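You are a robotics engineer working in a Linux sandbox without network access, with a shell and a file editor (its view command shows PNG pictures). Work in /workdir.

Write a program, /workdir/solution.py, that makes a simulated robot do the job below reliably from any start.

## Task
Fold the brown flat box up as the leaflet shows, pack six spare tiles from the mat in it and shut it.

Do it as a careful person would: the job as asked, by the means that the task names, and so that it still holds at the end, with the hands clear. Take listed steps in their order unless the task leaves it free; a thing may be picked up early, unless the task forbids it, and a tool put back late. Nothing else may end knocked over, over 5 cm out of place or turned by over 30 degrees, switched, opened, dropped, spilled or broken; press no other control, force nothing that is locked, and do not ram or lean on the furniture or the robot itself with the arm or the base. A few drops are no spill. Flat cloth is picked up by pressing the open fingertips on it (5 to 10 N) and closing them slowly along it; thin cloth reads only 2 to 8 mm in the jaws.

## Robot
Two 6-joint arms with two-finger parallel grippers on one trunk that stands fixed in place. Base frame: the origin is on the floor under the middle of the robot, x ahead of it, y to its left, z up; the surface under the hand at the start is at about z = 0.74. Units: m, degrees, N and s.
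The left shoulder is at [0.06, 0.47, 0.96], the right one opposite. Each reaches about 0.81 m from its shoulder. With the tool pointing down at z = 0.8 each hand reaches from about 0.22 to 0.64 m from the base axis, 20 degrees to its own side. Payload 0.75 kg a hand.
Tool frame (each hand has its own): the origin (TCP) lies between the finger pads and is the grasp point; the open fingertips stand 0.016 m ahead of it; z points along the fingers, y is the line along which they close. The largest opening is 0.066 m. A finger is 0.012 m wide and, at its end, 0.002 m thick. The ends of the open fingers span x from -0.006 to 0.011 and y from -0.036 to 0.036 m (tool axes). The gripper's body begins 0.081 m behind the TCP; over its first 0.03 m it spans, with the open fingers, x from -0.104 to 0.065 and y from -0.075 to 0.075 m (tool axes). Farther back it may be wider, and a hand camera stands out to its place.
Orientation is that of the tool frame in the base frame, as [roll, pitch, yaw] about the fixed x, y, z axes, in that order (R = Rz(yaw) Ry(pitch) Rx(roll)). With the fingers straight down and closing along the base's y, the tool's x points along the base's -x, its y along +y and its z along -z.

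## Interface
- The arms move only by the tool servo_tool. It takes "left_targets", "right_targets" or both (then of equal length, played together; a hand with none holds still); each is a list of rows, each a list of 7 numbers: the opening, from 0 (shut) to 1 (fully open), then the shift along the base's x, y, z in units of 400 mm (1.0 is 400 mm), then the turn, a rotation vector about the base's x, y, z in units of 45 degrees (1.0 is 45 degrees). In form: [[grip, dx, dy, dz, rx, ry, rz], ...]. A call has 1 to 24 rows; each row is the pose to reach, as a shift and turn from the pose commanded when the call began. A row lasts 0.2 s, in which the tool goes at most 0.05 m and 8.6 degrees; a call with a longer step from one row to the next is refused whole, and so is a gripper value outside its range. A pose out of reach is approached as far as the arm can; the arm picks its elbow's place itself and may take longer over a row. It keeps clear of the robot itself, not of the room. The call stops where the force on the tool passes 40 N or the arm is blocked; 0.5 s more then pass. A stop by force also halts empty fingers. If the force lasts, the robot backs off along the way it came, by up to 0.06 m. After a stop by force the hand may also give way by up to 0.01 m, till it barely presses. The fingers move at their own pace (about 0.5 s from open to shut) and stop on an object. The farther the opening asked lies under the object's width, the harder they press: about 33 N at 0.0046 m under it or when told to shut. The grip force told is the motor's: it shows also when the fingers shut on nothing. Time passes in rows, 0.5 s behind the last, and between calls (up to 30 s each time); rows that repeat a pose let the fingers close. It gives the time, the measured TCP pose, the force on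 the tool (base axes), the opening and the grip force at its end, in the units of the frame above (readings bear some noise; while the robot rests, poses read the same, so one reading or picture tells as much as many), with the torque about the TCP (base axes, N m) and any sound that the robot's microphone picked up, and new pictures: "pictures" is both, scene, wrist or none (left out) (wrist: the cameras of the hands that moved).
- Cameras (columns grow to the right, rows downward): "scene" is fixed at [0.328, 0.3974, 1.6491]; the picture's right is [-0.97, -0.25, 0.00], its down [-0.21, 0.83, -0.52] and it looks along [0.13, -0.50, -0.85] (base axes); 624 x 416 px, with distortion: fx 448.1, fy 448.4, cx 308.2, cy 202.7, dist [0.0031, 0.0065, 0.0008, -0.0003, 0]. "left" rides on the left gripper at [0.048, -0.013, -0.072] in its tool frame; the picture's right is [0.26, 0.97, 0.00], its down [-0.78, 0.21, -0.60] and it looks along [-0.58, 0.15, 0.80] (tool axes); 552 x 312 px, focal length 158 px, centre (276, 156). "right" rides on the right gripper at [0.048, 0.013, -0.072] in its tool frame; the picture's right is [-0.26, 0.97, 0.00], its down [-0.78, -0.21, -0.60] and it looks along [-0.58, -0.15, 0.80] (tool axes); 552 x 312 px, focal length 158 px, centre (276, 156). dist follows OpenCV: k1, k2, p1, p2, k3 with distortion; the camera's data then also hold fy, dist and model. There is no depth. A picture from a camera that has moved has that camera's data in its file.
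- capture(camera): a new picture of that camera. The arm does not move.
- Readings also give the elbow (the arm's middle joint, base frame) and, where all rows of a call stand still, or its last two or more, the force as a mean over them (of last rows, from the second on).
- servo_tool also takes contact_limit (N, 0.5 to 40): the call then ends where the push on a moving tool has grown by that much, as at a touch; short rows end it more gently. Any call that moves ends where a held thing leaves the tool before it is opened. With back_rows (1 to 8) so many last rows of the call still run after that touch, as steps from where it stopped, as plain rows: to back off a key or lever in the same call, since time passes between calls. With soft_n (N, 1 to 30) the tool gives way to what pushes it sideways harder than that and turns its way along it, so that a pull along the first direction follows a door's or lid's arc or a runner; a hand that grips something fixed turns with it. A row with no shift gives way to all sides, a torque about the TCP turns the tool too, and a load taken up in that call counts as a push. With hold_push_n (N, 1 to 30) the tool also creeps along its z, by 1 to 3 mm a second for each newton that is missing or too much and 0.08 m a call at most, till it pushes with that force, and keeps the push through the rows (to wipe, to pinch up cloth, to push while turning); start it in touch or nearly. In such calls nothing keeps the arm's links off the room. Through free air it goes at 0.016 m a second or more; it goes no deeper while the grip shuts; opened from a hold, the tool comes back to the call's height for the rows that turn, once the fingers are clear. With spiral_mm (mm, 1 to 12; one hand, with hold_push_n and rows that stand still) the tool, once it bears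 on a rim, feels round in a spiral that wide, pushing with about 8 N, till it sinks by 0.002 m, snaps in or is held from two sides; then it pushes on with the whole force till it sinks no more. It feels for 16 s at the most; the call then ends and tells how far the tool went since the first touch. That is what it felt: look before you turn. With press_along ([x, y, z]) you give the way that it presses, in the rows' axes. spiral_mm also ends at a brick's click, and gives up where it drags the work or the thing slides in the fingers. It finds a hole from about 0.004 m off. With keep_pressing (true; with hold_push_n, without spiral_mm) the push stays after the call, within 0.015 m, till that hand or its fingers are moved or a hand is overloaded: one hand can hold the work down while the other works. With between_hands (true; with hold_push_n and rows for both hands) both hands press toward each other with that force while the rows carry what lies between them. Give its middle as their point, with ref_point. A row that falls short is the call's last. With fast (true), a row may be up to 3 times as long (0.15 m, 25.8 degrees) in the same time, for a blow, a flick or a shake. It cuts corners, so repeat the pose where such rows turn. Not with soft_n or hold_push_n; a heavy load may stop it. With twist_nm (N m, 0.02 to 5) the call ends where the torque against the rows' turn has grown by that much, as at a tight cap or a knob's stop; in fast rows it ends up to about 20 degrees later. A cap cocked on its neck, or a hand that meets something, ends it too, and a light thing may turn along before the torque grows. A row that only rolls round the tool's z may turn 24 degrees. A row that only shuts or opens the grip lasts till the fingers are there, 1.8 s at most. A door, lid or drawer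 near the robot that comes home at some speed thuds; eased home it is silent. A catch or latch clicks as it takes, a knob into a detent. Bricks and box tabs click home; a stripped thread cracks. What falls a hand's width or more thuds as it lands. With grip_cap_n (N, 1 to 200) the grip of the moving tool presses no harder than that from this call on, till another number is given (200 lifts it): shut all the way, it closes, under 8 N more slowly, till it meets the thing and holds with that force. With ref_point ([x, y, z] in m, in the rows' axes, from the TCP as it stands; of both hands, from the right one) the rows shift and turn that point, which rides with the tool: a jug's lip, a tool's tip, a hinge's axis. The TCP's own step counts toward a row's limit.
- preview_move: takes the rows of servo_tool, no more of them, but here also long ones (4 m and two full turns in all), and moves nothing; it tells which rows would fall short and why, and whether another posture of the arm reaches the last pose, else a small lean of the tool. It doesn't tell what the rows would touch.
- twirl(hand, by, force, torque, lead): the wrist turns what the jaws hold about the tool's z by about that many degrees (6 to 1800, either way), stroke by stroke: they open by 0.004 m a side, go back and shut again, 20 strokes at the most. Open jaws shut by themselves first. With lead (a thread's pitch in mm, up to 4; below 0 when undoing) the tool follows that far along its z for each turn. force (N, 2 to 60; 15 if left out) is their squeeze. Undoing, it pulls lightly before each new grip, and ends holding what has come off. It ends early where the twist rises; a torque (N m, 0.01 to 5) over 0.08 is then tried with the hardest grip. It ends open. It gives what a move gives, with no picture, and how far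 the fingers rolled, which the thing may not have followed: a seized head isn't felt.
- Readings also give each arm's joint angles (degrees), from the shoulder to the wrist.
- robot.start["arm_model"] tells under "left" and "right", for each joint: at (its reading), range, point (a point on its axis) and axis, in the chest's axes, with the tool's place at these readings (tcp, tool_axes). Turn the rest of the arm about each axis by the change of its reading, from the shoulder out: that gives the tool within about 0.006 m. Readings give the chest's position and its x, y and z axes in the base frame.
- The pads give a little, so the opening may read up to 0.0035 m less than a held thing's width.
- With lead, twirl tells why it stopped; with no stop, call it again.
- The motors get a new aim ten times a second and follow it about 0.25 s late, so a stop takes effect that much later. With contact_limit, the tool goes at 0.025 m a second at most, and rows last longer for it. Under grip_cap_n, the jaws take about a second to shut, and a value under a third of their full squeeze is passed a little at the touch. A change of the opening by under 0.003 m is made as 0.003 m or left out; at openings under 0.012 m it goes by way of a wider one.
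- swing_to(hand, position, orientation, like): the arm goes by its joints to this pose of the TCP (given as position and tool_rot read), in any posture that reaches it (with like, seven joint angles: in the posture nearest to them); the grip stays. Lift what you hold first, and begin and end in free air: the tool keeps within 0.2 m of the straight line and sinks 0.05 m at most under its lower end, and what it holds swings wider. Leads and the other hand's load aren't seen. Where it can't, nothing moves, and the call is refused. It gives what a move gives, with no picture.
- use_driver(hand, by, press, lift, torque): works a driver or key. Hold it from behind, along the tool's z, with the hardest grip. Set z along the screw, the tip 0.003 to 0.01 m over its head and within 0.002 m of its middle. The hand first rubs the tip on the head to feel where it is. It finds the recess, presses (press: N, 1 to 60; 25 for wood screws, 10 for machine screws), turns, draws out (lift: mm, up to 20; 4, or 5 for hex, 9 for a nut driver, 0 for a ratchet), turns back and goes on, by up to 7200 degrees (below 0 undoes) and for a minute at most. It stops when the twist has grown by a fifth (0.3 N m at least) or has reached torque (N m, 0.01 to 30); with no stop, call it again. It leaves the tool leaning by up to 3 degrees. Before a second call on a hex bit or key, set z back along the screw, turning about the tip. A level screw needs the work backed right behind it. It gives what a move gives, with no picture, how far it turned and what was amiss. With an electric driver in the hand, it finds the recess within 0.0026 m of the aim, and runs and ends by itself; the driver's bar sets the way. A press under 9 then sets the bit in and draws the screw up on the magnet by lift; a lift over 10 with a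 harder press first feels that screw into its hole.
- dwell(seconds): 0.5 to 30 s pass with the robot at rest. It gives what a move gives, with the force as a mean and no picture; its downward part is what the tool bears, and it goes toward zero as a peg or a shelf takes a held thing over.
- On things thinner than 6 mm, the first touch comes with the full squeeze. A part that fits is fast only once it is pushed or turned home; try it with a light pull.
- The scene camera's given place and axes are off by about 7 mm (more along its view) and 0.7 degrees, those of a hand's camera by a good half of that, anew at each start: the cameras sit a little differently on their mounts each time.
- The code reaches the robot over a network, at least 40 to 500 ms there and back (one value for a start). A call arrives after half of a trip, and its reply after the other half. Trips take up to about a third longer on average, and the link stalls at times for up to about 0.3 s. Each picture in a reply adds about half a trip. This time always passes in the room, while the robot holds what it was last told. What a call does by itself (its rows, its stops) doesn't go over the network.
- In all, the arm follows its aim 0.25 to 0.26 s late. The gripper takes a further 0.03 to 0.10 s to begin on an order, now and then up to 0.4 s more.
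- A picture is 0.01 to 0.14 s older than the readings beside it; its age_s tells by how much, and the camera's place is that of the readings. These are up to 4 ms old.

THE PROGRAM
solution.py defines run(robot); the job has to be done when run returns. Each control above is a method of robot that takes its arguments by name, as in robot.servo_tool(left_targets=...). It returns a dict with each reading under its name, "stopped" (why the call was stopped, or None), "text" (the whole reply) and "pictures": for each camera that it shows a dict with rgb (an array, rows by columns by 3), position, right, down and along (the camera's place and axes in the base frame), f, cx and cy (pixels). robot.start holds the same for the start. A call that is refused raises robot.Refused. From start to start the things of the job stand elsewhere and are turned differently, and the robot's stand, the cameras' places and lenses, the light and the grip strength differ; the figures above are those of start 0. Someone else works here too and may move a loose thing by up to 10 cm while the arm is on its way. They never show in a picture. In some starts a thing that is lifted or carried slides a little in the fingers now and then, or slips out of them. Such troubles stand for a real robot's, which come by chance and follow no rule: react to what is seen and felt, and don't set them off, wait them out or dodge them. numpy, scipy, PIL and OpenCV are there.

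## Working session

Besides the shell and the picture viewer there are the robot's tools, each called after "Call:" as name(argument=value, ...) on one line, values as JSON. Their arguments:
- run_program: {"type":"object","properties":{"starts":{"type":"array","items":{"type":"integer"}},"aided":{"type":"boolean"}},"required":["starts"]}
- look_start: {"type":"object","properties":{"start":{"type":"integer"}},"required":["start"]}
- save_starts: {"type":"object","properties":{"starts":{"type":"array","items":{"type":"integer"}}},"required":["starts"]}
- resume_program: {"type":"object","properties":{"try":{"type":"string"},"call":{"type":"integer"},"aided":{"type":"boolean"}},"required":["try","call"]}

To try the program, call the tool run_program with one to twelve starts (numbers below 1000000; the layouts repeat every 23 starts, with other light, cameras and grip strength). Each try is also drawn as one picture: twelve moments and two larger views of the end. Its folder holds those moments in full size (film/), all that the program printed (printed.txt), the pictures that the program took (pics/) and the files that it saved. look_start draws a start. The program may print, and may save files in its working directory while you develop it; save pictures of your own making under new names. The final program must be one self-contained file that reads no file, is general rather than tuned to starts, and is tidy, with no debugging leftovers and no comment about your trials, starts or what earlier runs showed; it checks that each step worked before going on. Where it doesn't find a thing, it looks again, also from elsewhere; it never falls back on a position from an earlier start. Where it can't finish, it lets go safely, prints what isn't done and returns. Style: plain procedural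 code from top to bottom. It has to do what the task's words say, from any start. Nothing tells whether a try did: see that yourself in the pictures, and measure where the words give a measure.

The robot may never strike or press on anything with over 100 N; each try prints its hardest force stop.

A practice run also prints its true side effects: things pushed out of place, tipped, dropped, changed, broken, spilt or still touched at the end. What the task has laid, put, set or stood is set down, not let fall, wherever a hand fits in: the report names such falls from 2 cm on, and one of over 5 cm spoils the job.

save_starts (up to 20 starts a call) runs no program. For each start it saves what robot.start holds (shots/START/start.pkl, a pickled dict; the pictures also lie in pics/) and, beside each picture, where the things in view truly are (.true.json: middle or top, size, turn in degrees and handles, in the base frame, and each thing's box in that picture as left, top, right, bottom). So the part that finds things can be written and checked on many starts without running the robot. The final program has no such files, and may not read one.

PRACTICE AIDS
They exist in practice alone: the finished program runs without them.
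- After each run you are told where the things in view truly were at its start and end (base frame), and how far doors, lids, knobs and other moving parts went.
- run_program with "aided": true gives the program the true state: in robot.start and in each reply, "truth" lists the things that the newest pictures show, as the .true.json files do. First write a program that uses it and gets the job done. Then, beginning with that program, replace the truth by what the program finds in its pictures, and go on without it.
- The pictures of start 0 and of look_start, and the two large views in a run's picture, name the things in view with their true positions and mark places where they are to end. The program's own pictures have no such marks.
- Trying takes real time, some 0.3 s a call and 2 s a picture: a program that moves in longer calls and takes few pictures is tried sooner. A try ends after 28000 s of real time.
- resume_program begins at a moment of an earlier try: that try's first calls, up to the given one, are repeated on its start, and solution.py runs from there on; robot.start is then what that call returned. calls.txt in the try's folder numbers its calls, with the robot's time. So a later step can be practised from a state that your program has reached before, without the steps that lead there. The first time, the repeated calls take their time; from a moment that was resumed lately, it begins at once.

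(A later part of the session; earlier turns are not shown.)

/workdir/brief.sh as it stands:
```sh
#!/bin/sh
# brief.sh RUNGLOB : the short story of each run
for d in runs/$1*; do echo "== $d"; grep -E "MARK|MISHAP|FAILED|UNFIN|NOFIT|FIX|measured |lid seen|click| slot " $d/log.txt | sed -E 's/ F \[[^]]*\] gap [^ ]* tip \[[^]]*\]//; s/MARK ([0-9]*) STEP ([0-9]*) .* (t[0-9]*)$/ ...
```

Call:
run_program(starts=[31,28,42], aided=true)

```text
start 31: the program ran to its end; ended at 2177 s after 1229 calls; force stops 2, the hardest at 49 N; side effects: none; picture: runs/079_start31/film.png
truly, at the start (base frame, m): brown flat box middle [0.433, -0.313, 0.741], turned -142.0 degrees; spare tile middle [0.366, 0.091, 0.757], turned 16.0 degrees; brown flat box inside top [0.434, -0.314, 0.743], turned -142.0 degrees; spare tile middle [0.386, 0.008, 0.757], turned 18.0 degrees; spare tile middle [0.468, 0.028, 0.757], turned 8.0 degrees; spare tile middle [0.428, 0.193, 0.757], turned 9.0 degrees; spare tile middle [0.346, 0.174, 0.757], turned 11.0 degrees; spare tile middle [0.448, 0.111, 0.757], turned 21.0 degrees; brown flat box wall top middle [0.359, -0.218, 0.741], turned to -0.0 degrees (shut 90.0, open 0.0); brown flat box inner wall middle [0.344, -0.199, 0.741], turned to 0.0 degrees (shut 90.0, open 0.0); brown flat box front wall middle [0.374, -0.237, 0.741], turned to -0.0 degrees (shut 90.0, open 0.0); mat middle [0.407, 0.101, 0.744], turned 14.0 degrees; brown flat box left front ear middle [0.47, -0.16, 0.741], turned to -0.0 degrees (shut 90.0, open 0.0); brown flat box right front ear middle [0.276, -0.312, 0.741], turned to -0.0 degrees (shut 90.0, open 0.0); brown flat box left side middle [0.53, -0.237, 0.741], turned to 0.0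 degrees (shut 90.0, open 0.0); brown flat box right side middle [0.336, -0.389, 0.741], turned to 0.0 degrees (shut 90.0, open 0.0)
truly, at the end (base frame, m): brown flat box inside top [0.351, -0.165, 0.743], turned -142.0 degrees; brown flat box right lid wing middle [0.274, -0.225, 0.765], turned to 87.5 degrees (shut 90.0, open 0.0); brown flat box right side middle [0.269, -0.226, 0.763], turned to 89.7 degrees (shut 90.0, open 0.0); brown flat box back wall middle [0.395, -0.222, 0.763], turned to 90.5 degrees (shut 90.0, open 0.0); brown flat box lid middle [0.353, -0.167, 0.781], turned to 92.3 degrees (shut 90.0, open 0.0); mat middle [0.407, 0.105, 0.744], turned 14.0 degrees; brown flat box wall top middle [0.307, -0.107, 0.784], turned to 92.7 degrees (shut 90.0, open 0.0); brown flat box lid flap middle [0.311, -0.113, 0.761], turned to 88.0 degrees (shut 90.0, open 0.0); brown flat box inner wall middle [0.309, -0.11, 0.763], turned to 86.3 degrees (shut 90.0, open 0.0); brown flat box front wall middle [0.305, -0.105, 0.763], turned to 89.3 degrees (shut 90.0, open 0.0); brown flat box left side middle [0.431, -0.102, 0.763], turned to 89.4 degrees (shut 90.0, open 0.0)
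truly, parts that move: brown flat box wall top turns from 90 (shut) to 0 (open) degrees: -0 at the start, -0.2 to 110.3 on the way, 92.7 at the end; brown flat box inner wall turns from 90 (shut) to 0 (open) degrees: 0 at the start, -7.4 to 108.4 on the way, 86.3 at the end; brown flat box front wall turns from 90 (shut) to 0 (open) degrees: -0 at the start, -1.6 to 89.9 on the way, 89.3 at the end; brown flat box left front ear turns from 90 (shut) to 0 (open) degrees: -0 at the start, -3.3 to 154.8 on the way, 89.5 at the end; brown flat box right front ear turns from 90 (shut) to 0 (open) degrees: -0 at the start, -7.3 to 158.9 on the way, 89.5 at the end; brown flat box left side turns from 90 (shut) to 0 (open) degrees: 0 at the start, 0 to 136.2 on the way, 89.4 at the end; brown flat box right side turns from 90 (shut) to 0 (open) degrees: 0 at the start, 0 to 139.9 on the way, 89.7 at the end; brown flat box back wall turns from 90 (shut) to 0 (open) degrees: -0 at the start, -1 to 90.6 on the way, 90.5 at the end

start 28: the program ran to its end; ended at 916 s after 519 calls; force stops 6, the hardest at 42 N; side effects: none; picture: runs/079_start28/film.png
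truly, at the start (base frame, m): brown flat box middle [0.325, -0.078, 0.741], turned -57.0 degrees; spare tile middle [0.483, 0.242, 0.757], turned 96.0 degrees; brown flat box inside top [0.327, -0.077, 0.743], turned -57.0 degrees; spare tile middle [0.398, 0.239, 0.757], turned 94.0 degrees; spare tile middle [0.31, 0.32, 0.757], turned 87.0 degrees; spare tile middle [0.395, 0.323, 0.757], turned 99.0 degrees; spare tile middle [0.313, 0.236, 0.757], turned 89.0 degrees; spare tile middle [0.48, 0.326, 0.757], turned 86.0 degrees; brown flat box left side middle [0.259, 0.026, 0.741], turned to 0.0 degrees (shut 90.0, open 0.0); brown flat box left back ear middle [0.339, 0.077, 0.741], turned to 0.0 degrees (shut 90.0, open 0.0); brown flat box back wall middle [0.406, -0.026, 0.741], turned to -0.0 degrees (shut 90.0, open 0.0); brown flat box left front ear middle [0.177, -0.027, 0.741], turned to -0.0 degrees (shut 90.0, open 0.0); brown flat box front wall middle [0.245, -0.129, 0.741], turned to -0.0 degrees (shut 90.0, open 0.0); brown flat box wall top middle [0.224, -0.143, 0.741], turned to -0.0 degrees (shut 90.0, open 0.0); brown flat box inner wall middle [0.203, -0.156, 0.741], turned to 0.0 degrees (shut 90.0, open 0.0); mat middle [0.396, 0.281, 0.744], turned 92.0 degrees
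truly, at the end (base frame, m): brown flat box middle [0.406, -0.208, 0.742], turned -152.0 degrees; spare tile middle [0.483, 0.242, 0.757], turned 96.0 degrees; brown flat box inside top [0.407, -0.21, 0.743], turned -152.0 degrees; spare tile middle [0.398, 0.239, 0.757], turned 94.0 degrees; spare tile middle [0.31, 0.32, 0.757], turned 87.0 degrees; spare tile middle [0.395, 0.323, 0.757], turned 99.0 degrees; spare tile middle [0.313, 0.236, 0.757], turned 89.0 degrees; spare tile middle [0.48, 0.326, 0.757], turned 86.0 degrees; brown flat box right back ear middle [0.368, -0.31, 0.767], turned to 87.3 degrees (shut 90.0, open 0.0); brown flat box right lid wing middle [0.394, -0.429, 0.742], turned to 0.0 degrees (shut 90.0, open 0.0); brown flat box right side middle [0.313, -0.258, 0.763], turned to 79.4 degrees (shut 90.0, open 0.0); mat middle [0.396, 0.281, 0.744], turned 92.0 degrees; brown flat box back wall middle [0.451, -0.293, 0.742], turned to -0.0 degrees (shut 90.0, open 0.0); brown flat box lid middle [0.493, -0.373, 0.742], turned to 0.0 degrees (shut 90.0, open 0.0); brown flat box right front ear middle [0.302, -0.18, 0.768], turned to 82.9 degrees (shut 90.0, open 0.0); brown flat box lid flap middle [0.533, -0.45, 0.742], turned to 0.1 degrees (shut 90.0, open 0.0)
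truly, parts that move: brown flat box left side turns from 90 (shut) to 0 (open) degrees: 0 at the start, 0 to 138.7 on the way, 79.4 at the end; brown flat box left back ear turns from 90 (shut) to 0 (open) degrees: 0 at the start, -8.4 to 155.6 on the way, 81.9 at the end; brown flat box back wall turns from 90 (shut) to 0 (open) degrees: -0 at the start, -0.8 to 6.9 on the way, -0 at the end; brown flat box left front ear turns from 90 (shut) to 0 (open) degrees: -0 at the start, -8.5 to 156.1 on the way, 82.4 at the end; brown flat box front wall turns from 90 (shut) to 0 (open) degrees: -0 at the start, -2.3 to 60.4 on the way, 30.8 at the end; brown flat box wall top turns from 90 (shut) to 0 (open) degrees: -0 at the start, -0.1 to 60.4 on the way, 19.5 at the end; brown flat box inner wall turns from 90 (shut) to 0 (open) degrees: 0 at the start, -8.4 to 14.9 on the way, -0.3 at the end; brown flat box left lid wing turns from 90 (shut) to 0 (open) degrees: 0 at the start, 0 to 0.2 on the way, 0.1 at the end
FAILED raising the front wall a move was cut short: stopped in row 14 (right hand): the force on the tool passed its limit at 42 N (the readings are from after the stop); the commanded pose is now the measured one

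start 42: the program ran to its end; ended at 1217 s after 778 calls; force stops 2, the hardest at 60 N; side effects: none; picture: runs/079_start42/film.png
truly, at the start (base frame, m): brown flat box middle [0.405, -0.041, 0.741], turned -161.0 degrees; spare tile middle [0.488, 0.224, 0.757], turned 106.0 degrees; brown flat box inside top [0.406, -0.043, 0.743], turned -161.0 degrees; spare tile middle [0.322, 0.188, 0.757], turned 99.0 degrees; spare tile middle [0.405, 0.206, 0.757], turned 104.0 degrees; spare tile middle [0.304, 0.27, 0.757], turned 97.0 degrees; spare tile middle [0.387, 0.288, 0.757], turned 109.0 degrees; spare tile middle [0.47, 0.306, 0.757], turned 96.0 degrees; brown flat box front wall middle [0.374, 0.049, 0.741], turned to -0.0 degrees (shut 90.0, open 0.0); brown flat box wall top middle [0.366, 0.073, 0.741], turned to -0.0 degrees (shut 90.0, open 0.0); brown flat box right side middle [0.289, -0.081, 0.741], turned to 0.0 degrees (shut 90.0, open 0.0); brown flat box right front ear middle [0.257, 0.011, 0.741], turned to -0.0 degrees (shut 90.0, open 0.0); brown flat box inner wall middle [0.358, 0.096, 0.741], turned to 0.0 degrees (shut 90.0, open 0.0); brown flat box back wall middle [0.436, -0.132, 0.741], turned to -0.0 degrees (shut 90.0, open 0.0); brown flat box right back ear middle [0.32, -0.171, 0.741], turned to 0.0 degrees (shut 90.0, open 0.0); brown flat box left side middle [0.522, -0.002, 0.741], turned to 0.0 degrees (shut 90.0, open 0.0)
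truly, at the end (base frame, m): brown flat box middle [0.395, -0.206, 0.742], turned -153.0 degrees; spare tile middle [0.488, 0.224, 0.757], turned 106.0 degrees; brown flat box inside top [0.396, -0.208, 0.743], turned -153.0 degrees; spare tile middle [0.405, 0.206, 0.757], turned 104.0 degrees; spare tile middle [0.304, 0.27, 0.757], turned 97.0 degrees; spare tile middle [0.387, 0.288, 0.757], turned 109.0 degrees; spare tile middle [0.47, 0.306, 0.757], turned 96.0 degrees; brown flat box right back ear middle [0.355, -0.307, 0.768], turned to 89.8 degrees (shut 90.0, open 0.0); brown flat box right lid wing middle [0.381, -0.426, 0.742], turned to 0.0 degrees (shut 90.0, open 0.0); brown flat box right side middle [0.301, -0.255, 0.763], turned to 77.9 degrees (shut 90.0, open 0.0); mat middle [0.396, 0.247, 0.744], turned 102.0 degrees; brown flat box back wall middle [0.439, -0.292, 0.741], turned to -0.0 degrees (shut 90.0, open 0.0); brown flat box lid middle [0.481, -0.372, 0.741], turned to 0.0 degrees (shut 90.0, open 0.0); brown flat box right front ear middle [0.291, -0.179, 0.768], turned to 86.8 degrees (shut 90.0, open 0.0); brown flat box inner wall middle [0.361, -0.14, 0.795], turned to 33.0 degrees (shut 90.0, open 0.0); brown flat box lid flap middle [0.52, -0.448, 0.742], turned to 0.1 degrees (shut 90.0, open 0.0)
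truly, parts that move: brown flat box front wall turns from 90 (shut) to 0 (open) degrees: -0 at the start, -5.9 to 107.9 on the way, 59.1 at the end; brown flat box wall top turns from 90 (shut) to 0 (open) degrees: -0 at the start, -0.2 to 110.8 on the way, 58.8 at the end; brown flat box right side turns from 90 (shut) to 0 (open) degrees: 0 at the start, 0 to 142.3 on the way, 77.9 at the end; brown flat box right front ear turns from 90 (shut) to 0 (open) degrees: -0 at the start, -16.7 to 156.5 on the way, 86.8 at the end; brown flat box inner wall turns from 90 (shut) to 0 (open) degrees: 0 at the start, -7.9 to 66.2 on the way, 33 at the end; brown flat box back wall turns from 90 (shut) to 0 (open) degrees: -0 at the start, -1.7 to 4.2 on the way, -0 at the end; brown flat box right back ear turns from 90 (shut) to 0 (open) degrees: 0 at the start, -16.6 to 158.8 on the way, 89.8 at the end; brown flat box left side turns from 90 (shut) to 0 (open) degrees: 0 at the start, 0 to 137.4 on the way, 78.6 at the end
FAILED rolling the front wall over a move was cut short: stopped in row 6 (right hand): the force on the tool passed its limit at 60 N (the readings are from after the stop); the commanded pose is now the measured one
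```

```bash
cd /workdir && ./brief.sh 079 && wc -l src/*.py && cat exp.py
```

```text
== runs/079_start28
|#0 @0 t0
#1 @18 t23|57 t95 measured sideR 1 (1 looks) |call 75 stopped in row 2 (right hand): the force on the tool passed it|MISHAP 75 stopped in row 2 (right hand): the force on the tool passed |92 t160 measured sideR 26 (1 looks) sideR=26(26)|FIX 119 sideR 79 24|122 t213 measured sideR 80 (3 looks) sideR=79(80)
#2 @122 t213|call 157 stopped in row 2 (right hand): the force on the tool passed i|MISHAP 157 stopped in row 2 (right hand): the force on the tool passed|173 t302 measured sideL 14 (1 looks) sideL=16(14)|198 t345 measured sideL 49 (2 looks) sideL=46(49)|call 213 stopped in row 2 (right hand): the force on the tool passed i|MISHAP 213 stopped in row 2 (right hand): the force on the tool passed|243 t421 measured sideL 81 (2 looks) sideL=79(81)
#3 @243 t421|FIX 266 bearR 83 -1|FIX 268 bearR 83 3|FIX 272 bearR 83 -5|272 t478 measured bearR -5 (3 looks) bearR=83(-5)|FIX 276 bearR 83 -4|FIX 286 sideR 65 80|FIX 289 sideR 65 76|289 t513 measured bearR 83 (2 looks) bearR=88(83) sideR=65(76)|FIX 293 sideR 65 76|305 t547 measured fearR 82 (2 looks) fearR=83(82) sideR=80(79)
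#4 @308 t556|334 t603 measured bearL 81 (1 looks) sideL=80(81) bearL=82(81)|348 t632 measured fearL 81 (1 looks) sideL=80(82) fearL=83(81)
#5 @351 t639|380 t682 measured rim 16 (1 looks) inner=-1(9) rim=16(7)|401 t717 measured rim 27 (1 looks) inner=-0(3) rim=30(24)
#6 @401 t717|call 429 stopped in row 2 (right hand): the force on the tool passed i|MISHAP 429 stopped in row 2 (right hand): the force on the tool passed|FIX 454 inner 1 27|FIX 454 front 28 12|457 t810 measured front 26 (2 looks) inner=1(18) rim=29(18) front=28(2|call 467 stopped in row 2 (right hand): the force on the tool passed i|MISHAP 467 stopped in row 2 (right hand): the force on the tool passed|FIX 501 front 29 16|501 t883 measured front 16 (1 looks) front=29(16)|FIX 505 inner 1 19|FIX 505 front 29 20|call 511 stopped in row 14 (right hand): the force on the tool passed |MISHAP 511 stopped in row 14 (right hand): the force on the tool passe|FAILED raising the front wall stopped in row 14 (right hand): the forc|MARK 511 t898|MARK 519 end|
== runs/079_start31
|#0 @0 t0
#1 @18 t22|call 52 stopped in row 2 (right hand): the force on the tool passed it|MISHAP 52 stopped in row 2 (right hand): the force on the tool passed |70 t123 measured sideR 25 (1 looks) sideR=27(25)|call 81 stopped in row 5 (right hand): the held thing left the tool; t|91 t158 measured sideR 75 (1 looks) sideR=77(75)|112 t194 measured sideR 80 (1 looks) sideR=81(80)
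#2 @112 t194|154 t263 measured sideL 17 (1 looks) sideL=16(17)|176 t304 measured sideL 41 (1 looks) sideL=38(41)|201 t349 measured sideL 80 (2 looks) sideL=78(80)
#3 @201 t349|FIX 238 bearR 84 2|FIX 242 bearR 84 4|246 t435 measured bearR 3 (3 looks) bearR=84(3)|FIX 250 bearR 84 0|FIX 260 sideR 68 80|FIX 264 bearR 88 34|FIX 264 sideR 68 80|268 t478 measured bearR 88 (3 looks) bearR=88(88)|FIX 271 sideR 68 80|284 t512 measured fearR 81 (2 looks) fearR=84(81) sideR=82(81)
#4 @288 t522|317 t578 measured bearL 82 (2 looks) bearL=83(82) sideL=78(79)|332 t610 measured fearL 80 (1 looks) sideL=78(80) fearL=82(80)
#5 @336 t618|363 t663 measured rim 16 (1 looks) inner=-1(8) rim=17(8)|387 t704 measured rim 26 (2 looks) inner=-0(9) rim=27(17)
#6 @387 t704|FIX 431 inner 1 12|FIX 431 front 45 59|FIX 431 rim 27 2|FIX 438 inner 1 34|FIX 438 front 45 27|438 t785 measured front 27 (3 looks) inner=1(34) rim=27(31) front=45(2|FIX 442 inner 1 34|FIX 442 front 45 26|FIX 467 front 46 67|FIX 469 rim 24 -5|FIX 469 front 46 62|FIX 472 inner 1 27|FIX 472 rim 24 36|FIX 472 front 46 59|472 t838 measured front 59 (3 looks) inner=1(27) rim=24(36) front=46(5
#7 @475 t845|FIX 483 inner 1 39|FIX 483 rim 24 42|FIX 483 front 46 18|FIX 489 inner 1 45|FIX 489 rim 24 43|FIX 489 front 46 14|489 t871 measured front 20 (3 looks) inner=1(38) rim=24(38) front=46(2|FIX 500 inner 1 22|FIX 500 rim 58 24|FIX 500 front 31 41|503 t900 measured front 32 (2 looks) inner=1(26) rim=58(39) front=31(3
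#8 @503 t900|FIX 558 inner 99 78|FIX 562 inner 99 75|562 t987 measured front 88 (2 looks) sideL=89(91) rim=80(79) inner=99(
#9 @562 t987|call 568 heard: click, click
#10 @569 t1000|608 t1070 measured wingR 3 (1 looks) wingR=6(3)|634 t1120 measured wingR 36 (1 looks) wingR=39(36)|654 t1150 measured wingR 62 (1 looks) wingR=63(62)
#11 @654 t1150|693 t1221 measured wingL 20 (1 looks) wingL=22(20)|FIX 715 wingL 51 25|723 t1273 measured wingL 46 (3 looks) wingL=51(46)
#12 @723 t1273|753 t1326 measured tuck 10 (2 looks) |778 t1372 measured tuck 12 (1 looks) |FIX 804 tuck 19 8|807 t1428 measured tuck 13 (2 looks) |833 t1480 measured tuck 72 (1 looks) tuck=69(72)
#13 @833 t1480|889 slot (54, 40, 1) seen [56. 40.]|924 slot (-54, 40, 1) seen [-52.  39.]|959 slot (0, 42, 0) seen [ 2. 41.]|997 slot (58, -18, 0) seen [ 56. -23.]|1036 slot (0, -18, 0) seen [ -3. -22.]|1073 slot (-58, -18, 0) seen [-61. -20.]
#14 @1073 t1901|call 1167 stopped in row 4 (left hand): the held thing left the tool; |FIX 1187 lid 90 62|FIX 1187 tuck 91 80|1187 t2091 lid seen 93 62 wingR=88(80) lid=90(62) back=90(93) tuck=91(|FIX 1190 lid 90 63|FIX 1190 tuck 91 79|call 1191 stopped in row 4 (right hand): the force on the tool passed |MISHAP 1191 stopped in row 4 (right hand): the force on the tool passe|FIX 1202 lid 92 78|FIX 1202 tuck 88 69|FIX 1202 wingR 88 68|FIX 1203 lid 92 77|FIX 1203 back 90 99|FIX 1203 tuck 88 69|FIX 1203 wingR 88 68|FIX 1206 lid 92 100|1206 t2142 lid seen 98 100 wingR=88(91) lid=92(100) back=90(98) tuck=8|MARK 1206 t2142|FIX 1217 wingR 88 77|FIX 1217 tuck 88 70|1217 t2158 lid seen 91 88 wingR=88(77) lid=92(88) tuck=88(70) back=90(|FIX 1221 wingR 88 77|FIX 1221 tuck 88 70|1221 t2164 lid seen 94 89 back=90(94) |FIX 1224 tuck 88 72|1224 t2168 lid seen 88 90 wingR=88(83) tuck=88(72) back=90(88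) |1226 t2172 lid seen 93 88 wingR=88(89) back=90(93) tuck=88(88) |MARK 1229 end|
== runs/079_start42
|#0 @0 t0
#1 @17 t22|64 t96 measured sideR 29 (2 looks) sideR=29(29)|81 t124 measured sideR 78 (1 looks) fearR=-2(0) sideR=78(78)
#2 @81 t124|121 t185 measured sideL 20 (1 looks) sideL=18(20) bearR=-2(0)|148 t224 measured sideL 43 (2 looks) sideL=39(43)|169 t256 measured sideL 83 (1 looks) sideL=78(83)
#3 @169 t256|FIX 209 bearR 83 -3|FIX 212 bearR 83 38|212 t330 measured bearR 77 (3 looks) bearR=83(77) sideR=78(76)|FIX 225 bearR 89 68|FIX 229 bearR 89 -3|FIX 232 bearR 89 38|232 t363 measured bearR -3 (3 looks) bearR=89(-3) sideR=78(75)|FIX 235 bearR 89 -3|FIX 246 bearR 91 37|FIX 246 sideR 64 76|FIX 249 bearR 91 5|FIX 249 sideR 64 77|FIX 252 bearR 91 79|FIX 252 sideR 64 78|252 t401 measured bearR 79 (3 looks) bearR=91(79) sideR=64(78)|MISHAP 252 an ear would not take a crease|FIX 265 bearR 91 82|FIX 265 sideR 64 77|FIX 266 bearR 91 82|FIX 266 sideR 64 77|FIX 272 bearR 91 82|FIX 272 sideR 64 77|FIX 281 sideR 64 77|FIX 281 bearR 91 82|FIX 291 bearR 91 83|291 t470 measured fearR 82 (1 looks) fearR=82(82) sideR=78(77)
#4 @293 t478|FIX 296 bearR 91 81|FIX 303 bearR 91 81|FIX 311 bearR 91 81|329 t540 measured bearL 83 (1 looks) sideL=78(80) bearL=82(83)|FIX 333 bearR 91 82|349 t574 measured fearL 79 (2 looks) sideL=79(83) fearL=83(79)
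#5 @353 t582|FIX 356 bearR 91 82|FIX 361 bearR 91 82|379 t621 measured rim 12 (1 looks) inner=-1(5) rim=13(7)|FIX 384 bearR 90 82|402 t659 measured rim 22 (1 looks) inner=-0(8) rim=22(14)|FIX 407 bearR 90 82|421 t690 measured rim 25 (1 looks) inner=-0(6) rim=26(19)|FIX 425 bearR 90 82|441 t724 measured rim 38 (1 looks) inner=1(15) rim=38(23)
#6 @441 t724|488 t787 measured front 49 (1 looks) front=47(49) inner=1(21)
#7 @491 t794|FIX 499 inner 1 42|FIX 502 inner 1 46|FIX 502 rim 27 47|FIX 502 front 47 55|FIX 505 inner 1 58|FIX 505 rim 27 57|505 t817 measured front 52 (3 looks) inner=1(58) rim=27(57) front=47(5|514 t836 measured front 22 (1 looks) inner=1(8) rim=26(24) front=24(22|FIX 524 inner 1 22|FIX 524 rim 58 26|FIX 524 front 28 16|FIX 530 inner 1 20|FIX 530 rim 58 17|FIX 530 front 28 40|530 t874 measured front 29 (3 looks) inner=1(27) rim=58(31) front=28(2
#8 @530 t874|NOFIT 566 (39, 0.39351541436605414)|NOFIT 567 (39, 0.3999563842128547)|MISHAP 567 the box was lost from sight|FIX 579 sideR 63 80|FIX 579 sideL 64 77|FIX 580 sideR 63 81|FIX 580 sideL 64 76|FIX 586 inner 2 102|FIX 586 rim 59 94|FIX 586 front 59 50|FIX 586 sideL 64 77|FIX 586 sideR 63 80|FIX 590 sideL 64 76|FIX 590 inner 2 107|FIX 590 rim 59 68|FIX 590 front 59 36|FIX 592 sideL 64 75|FIX 592 inner 2 98|592 t965 measured front 59 (3 looks) fearL=87(83) sideL=64(75) inner=2|FIX 596 sideR 63 81|FIX 596 inner 2 92|FIX 602 inner 2 90|FIX 605 inner 2 86|FIX 605 sideL 64 74|FIX 613 inner 2 86|call 642 stopped in row 9 (right hand): the force on the tool passed i|MISHAP 642 stopped in row 9 (right hand): the force on the tool passed|FIX 657 sideR 78 97|FIX 658 sideR 78 96|FIX 665 sideR 78 96|FIX 669 inner 1 120|669 t1074 measured front 57 (2 looks) fearL=87(83) inner=1(120) sideL=|FIX 672 sideR 78 96|FIX 672 inner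 1 116|NOFIT 678 (73, 0.4891052741600066)|FIX 679 sideR 78 95|FIX 679 inner 1 115|FIX 682 sideR 78 95|FIX 682 inner 1 110|FIX 682 rim 59 72|FIX 690 rim 59 72|FIX 690 inner 1 110|FIX 690 sideR 78 95|FIX 732 inner 37 103|FIX 732 rim 59 49|FIX 732 sideR 78 95|732 t1154 measured front 62 (1 looks) inner=37(103) rim=59(49) front=5|FIX 735 inner 37 102|FIX 735 sideR 78 95|FIX 743 inner 37 101|FIX 743 sideR 78 95|FIX 767 sideR 82 90|call 769 stopped in row 6 (right hand): the force on the tool passed i|MISHAP 769 stopped in row 6 (right hand): the force on the tool passed|FAILED rolling the front wall over stopped in row 6 (right hand): the |MARK 769 t1196|MARK 778 end|
  257 src/a_vis.py
  555 src/b_rig.py
  536 src/c_job.py
  139 src/d_tiles.py
  104 src/dev.py
  198 src/e_lid.py
   86 src/f_run.py
 1875 total
def experiment(rig):
    steps(rig)
    if rig.shapes!=[{}]:
      for T in ([150,-20,150],[160,-40,110],[100,-100,130],[120,60,130]):
        try:
          travel(rig,'right',frame(apply(box_pose(rig),T),DOWN),FULL_GAP); inspect(rig,'right',6,3,rig.shapes); note(rig,'right','lid seen %.0f %.0f' % (angle_of(rig, 'back'), angle_of(rig, 'lid')))
        except Unfinished as e: print(e)
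      park(rig,'right'); look(rig,'scene')
```

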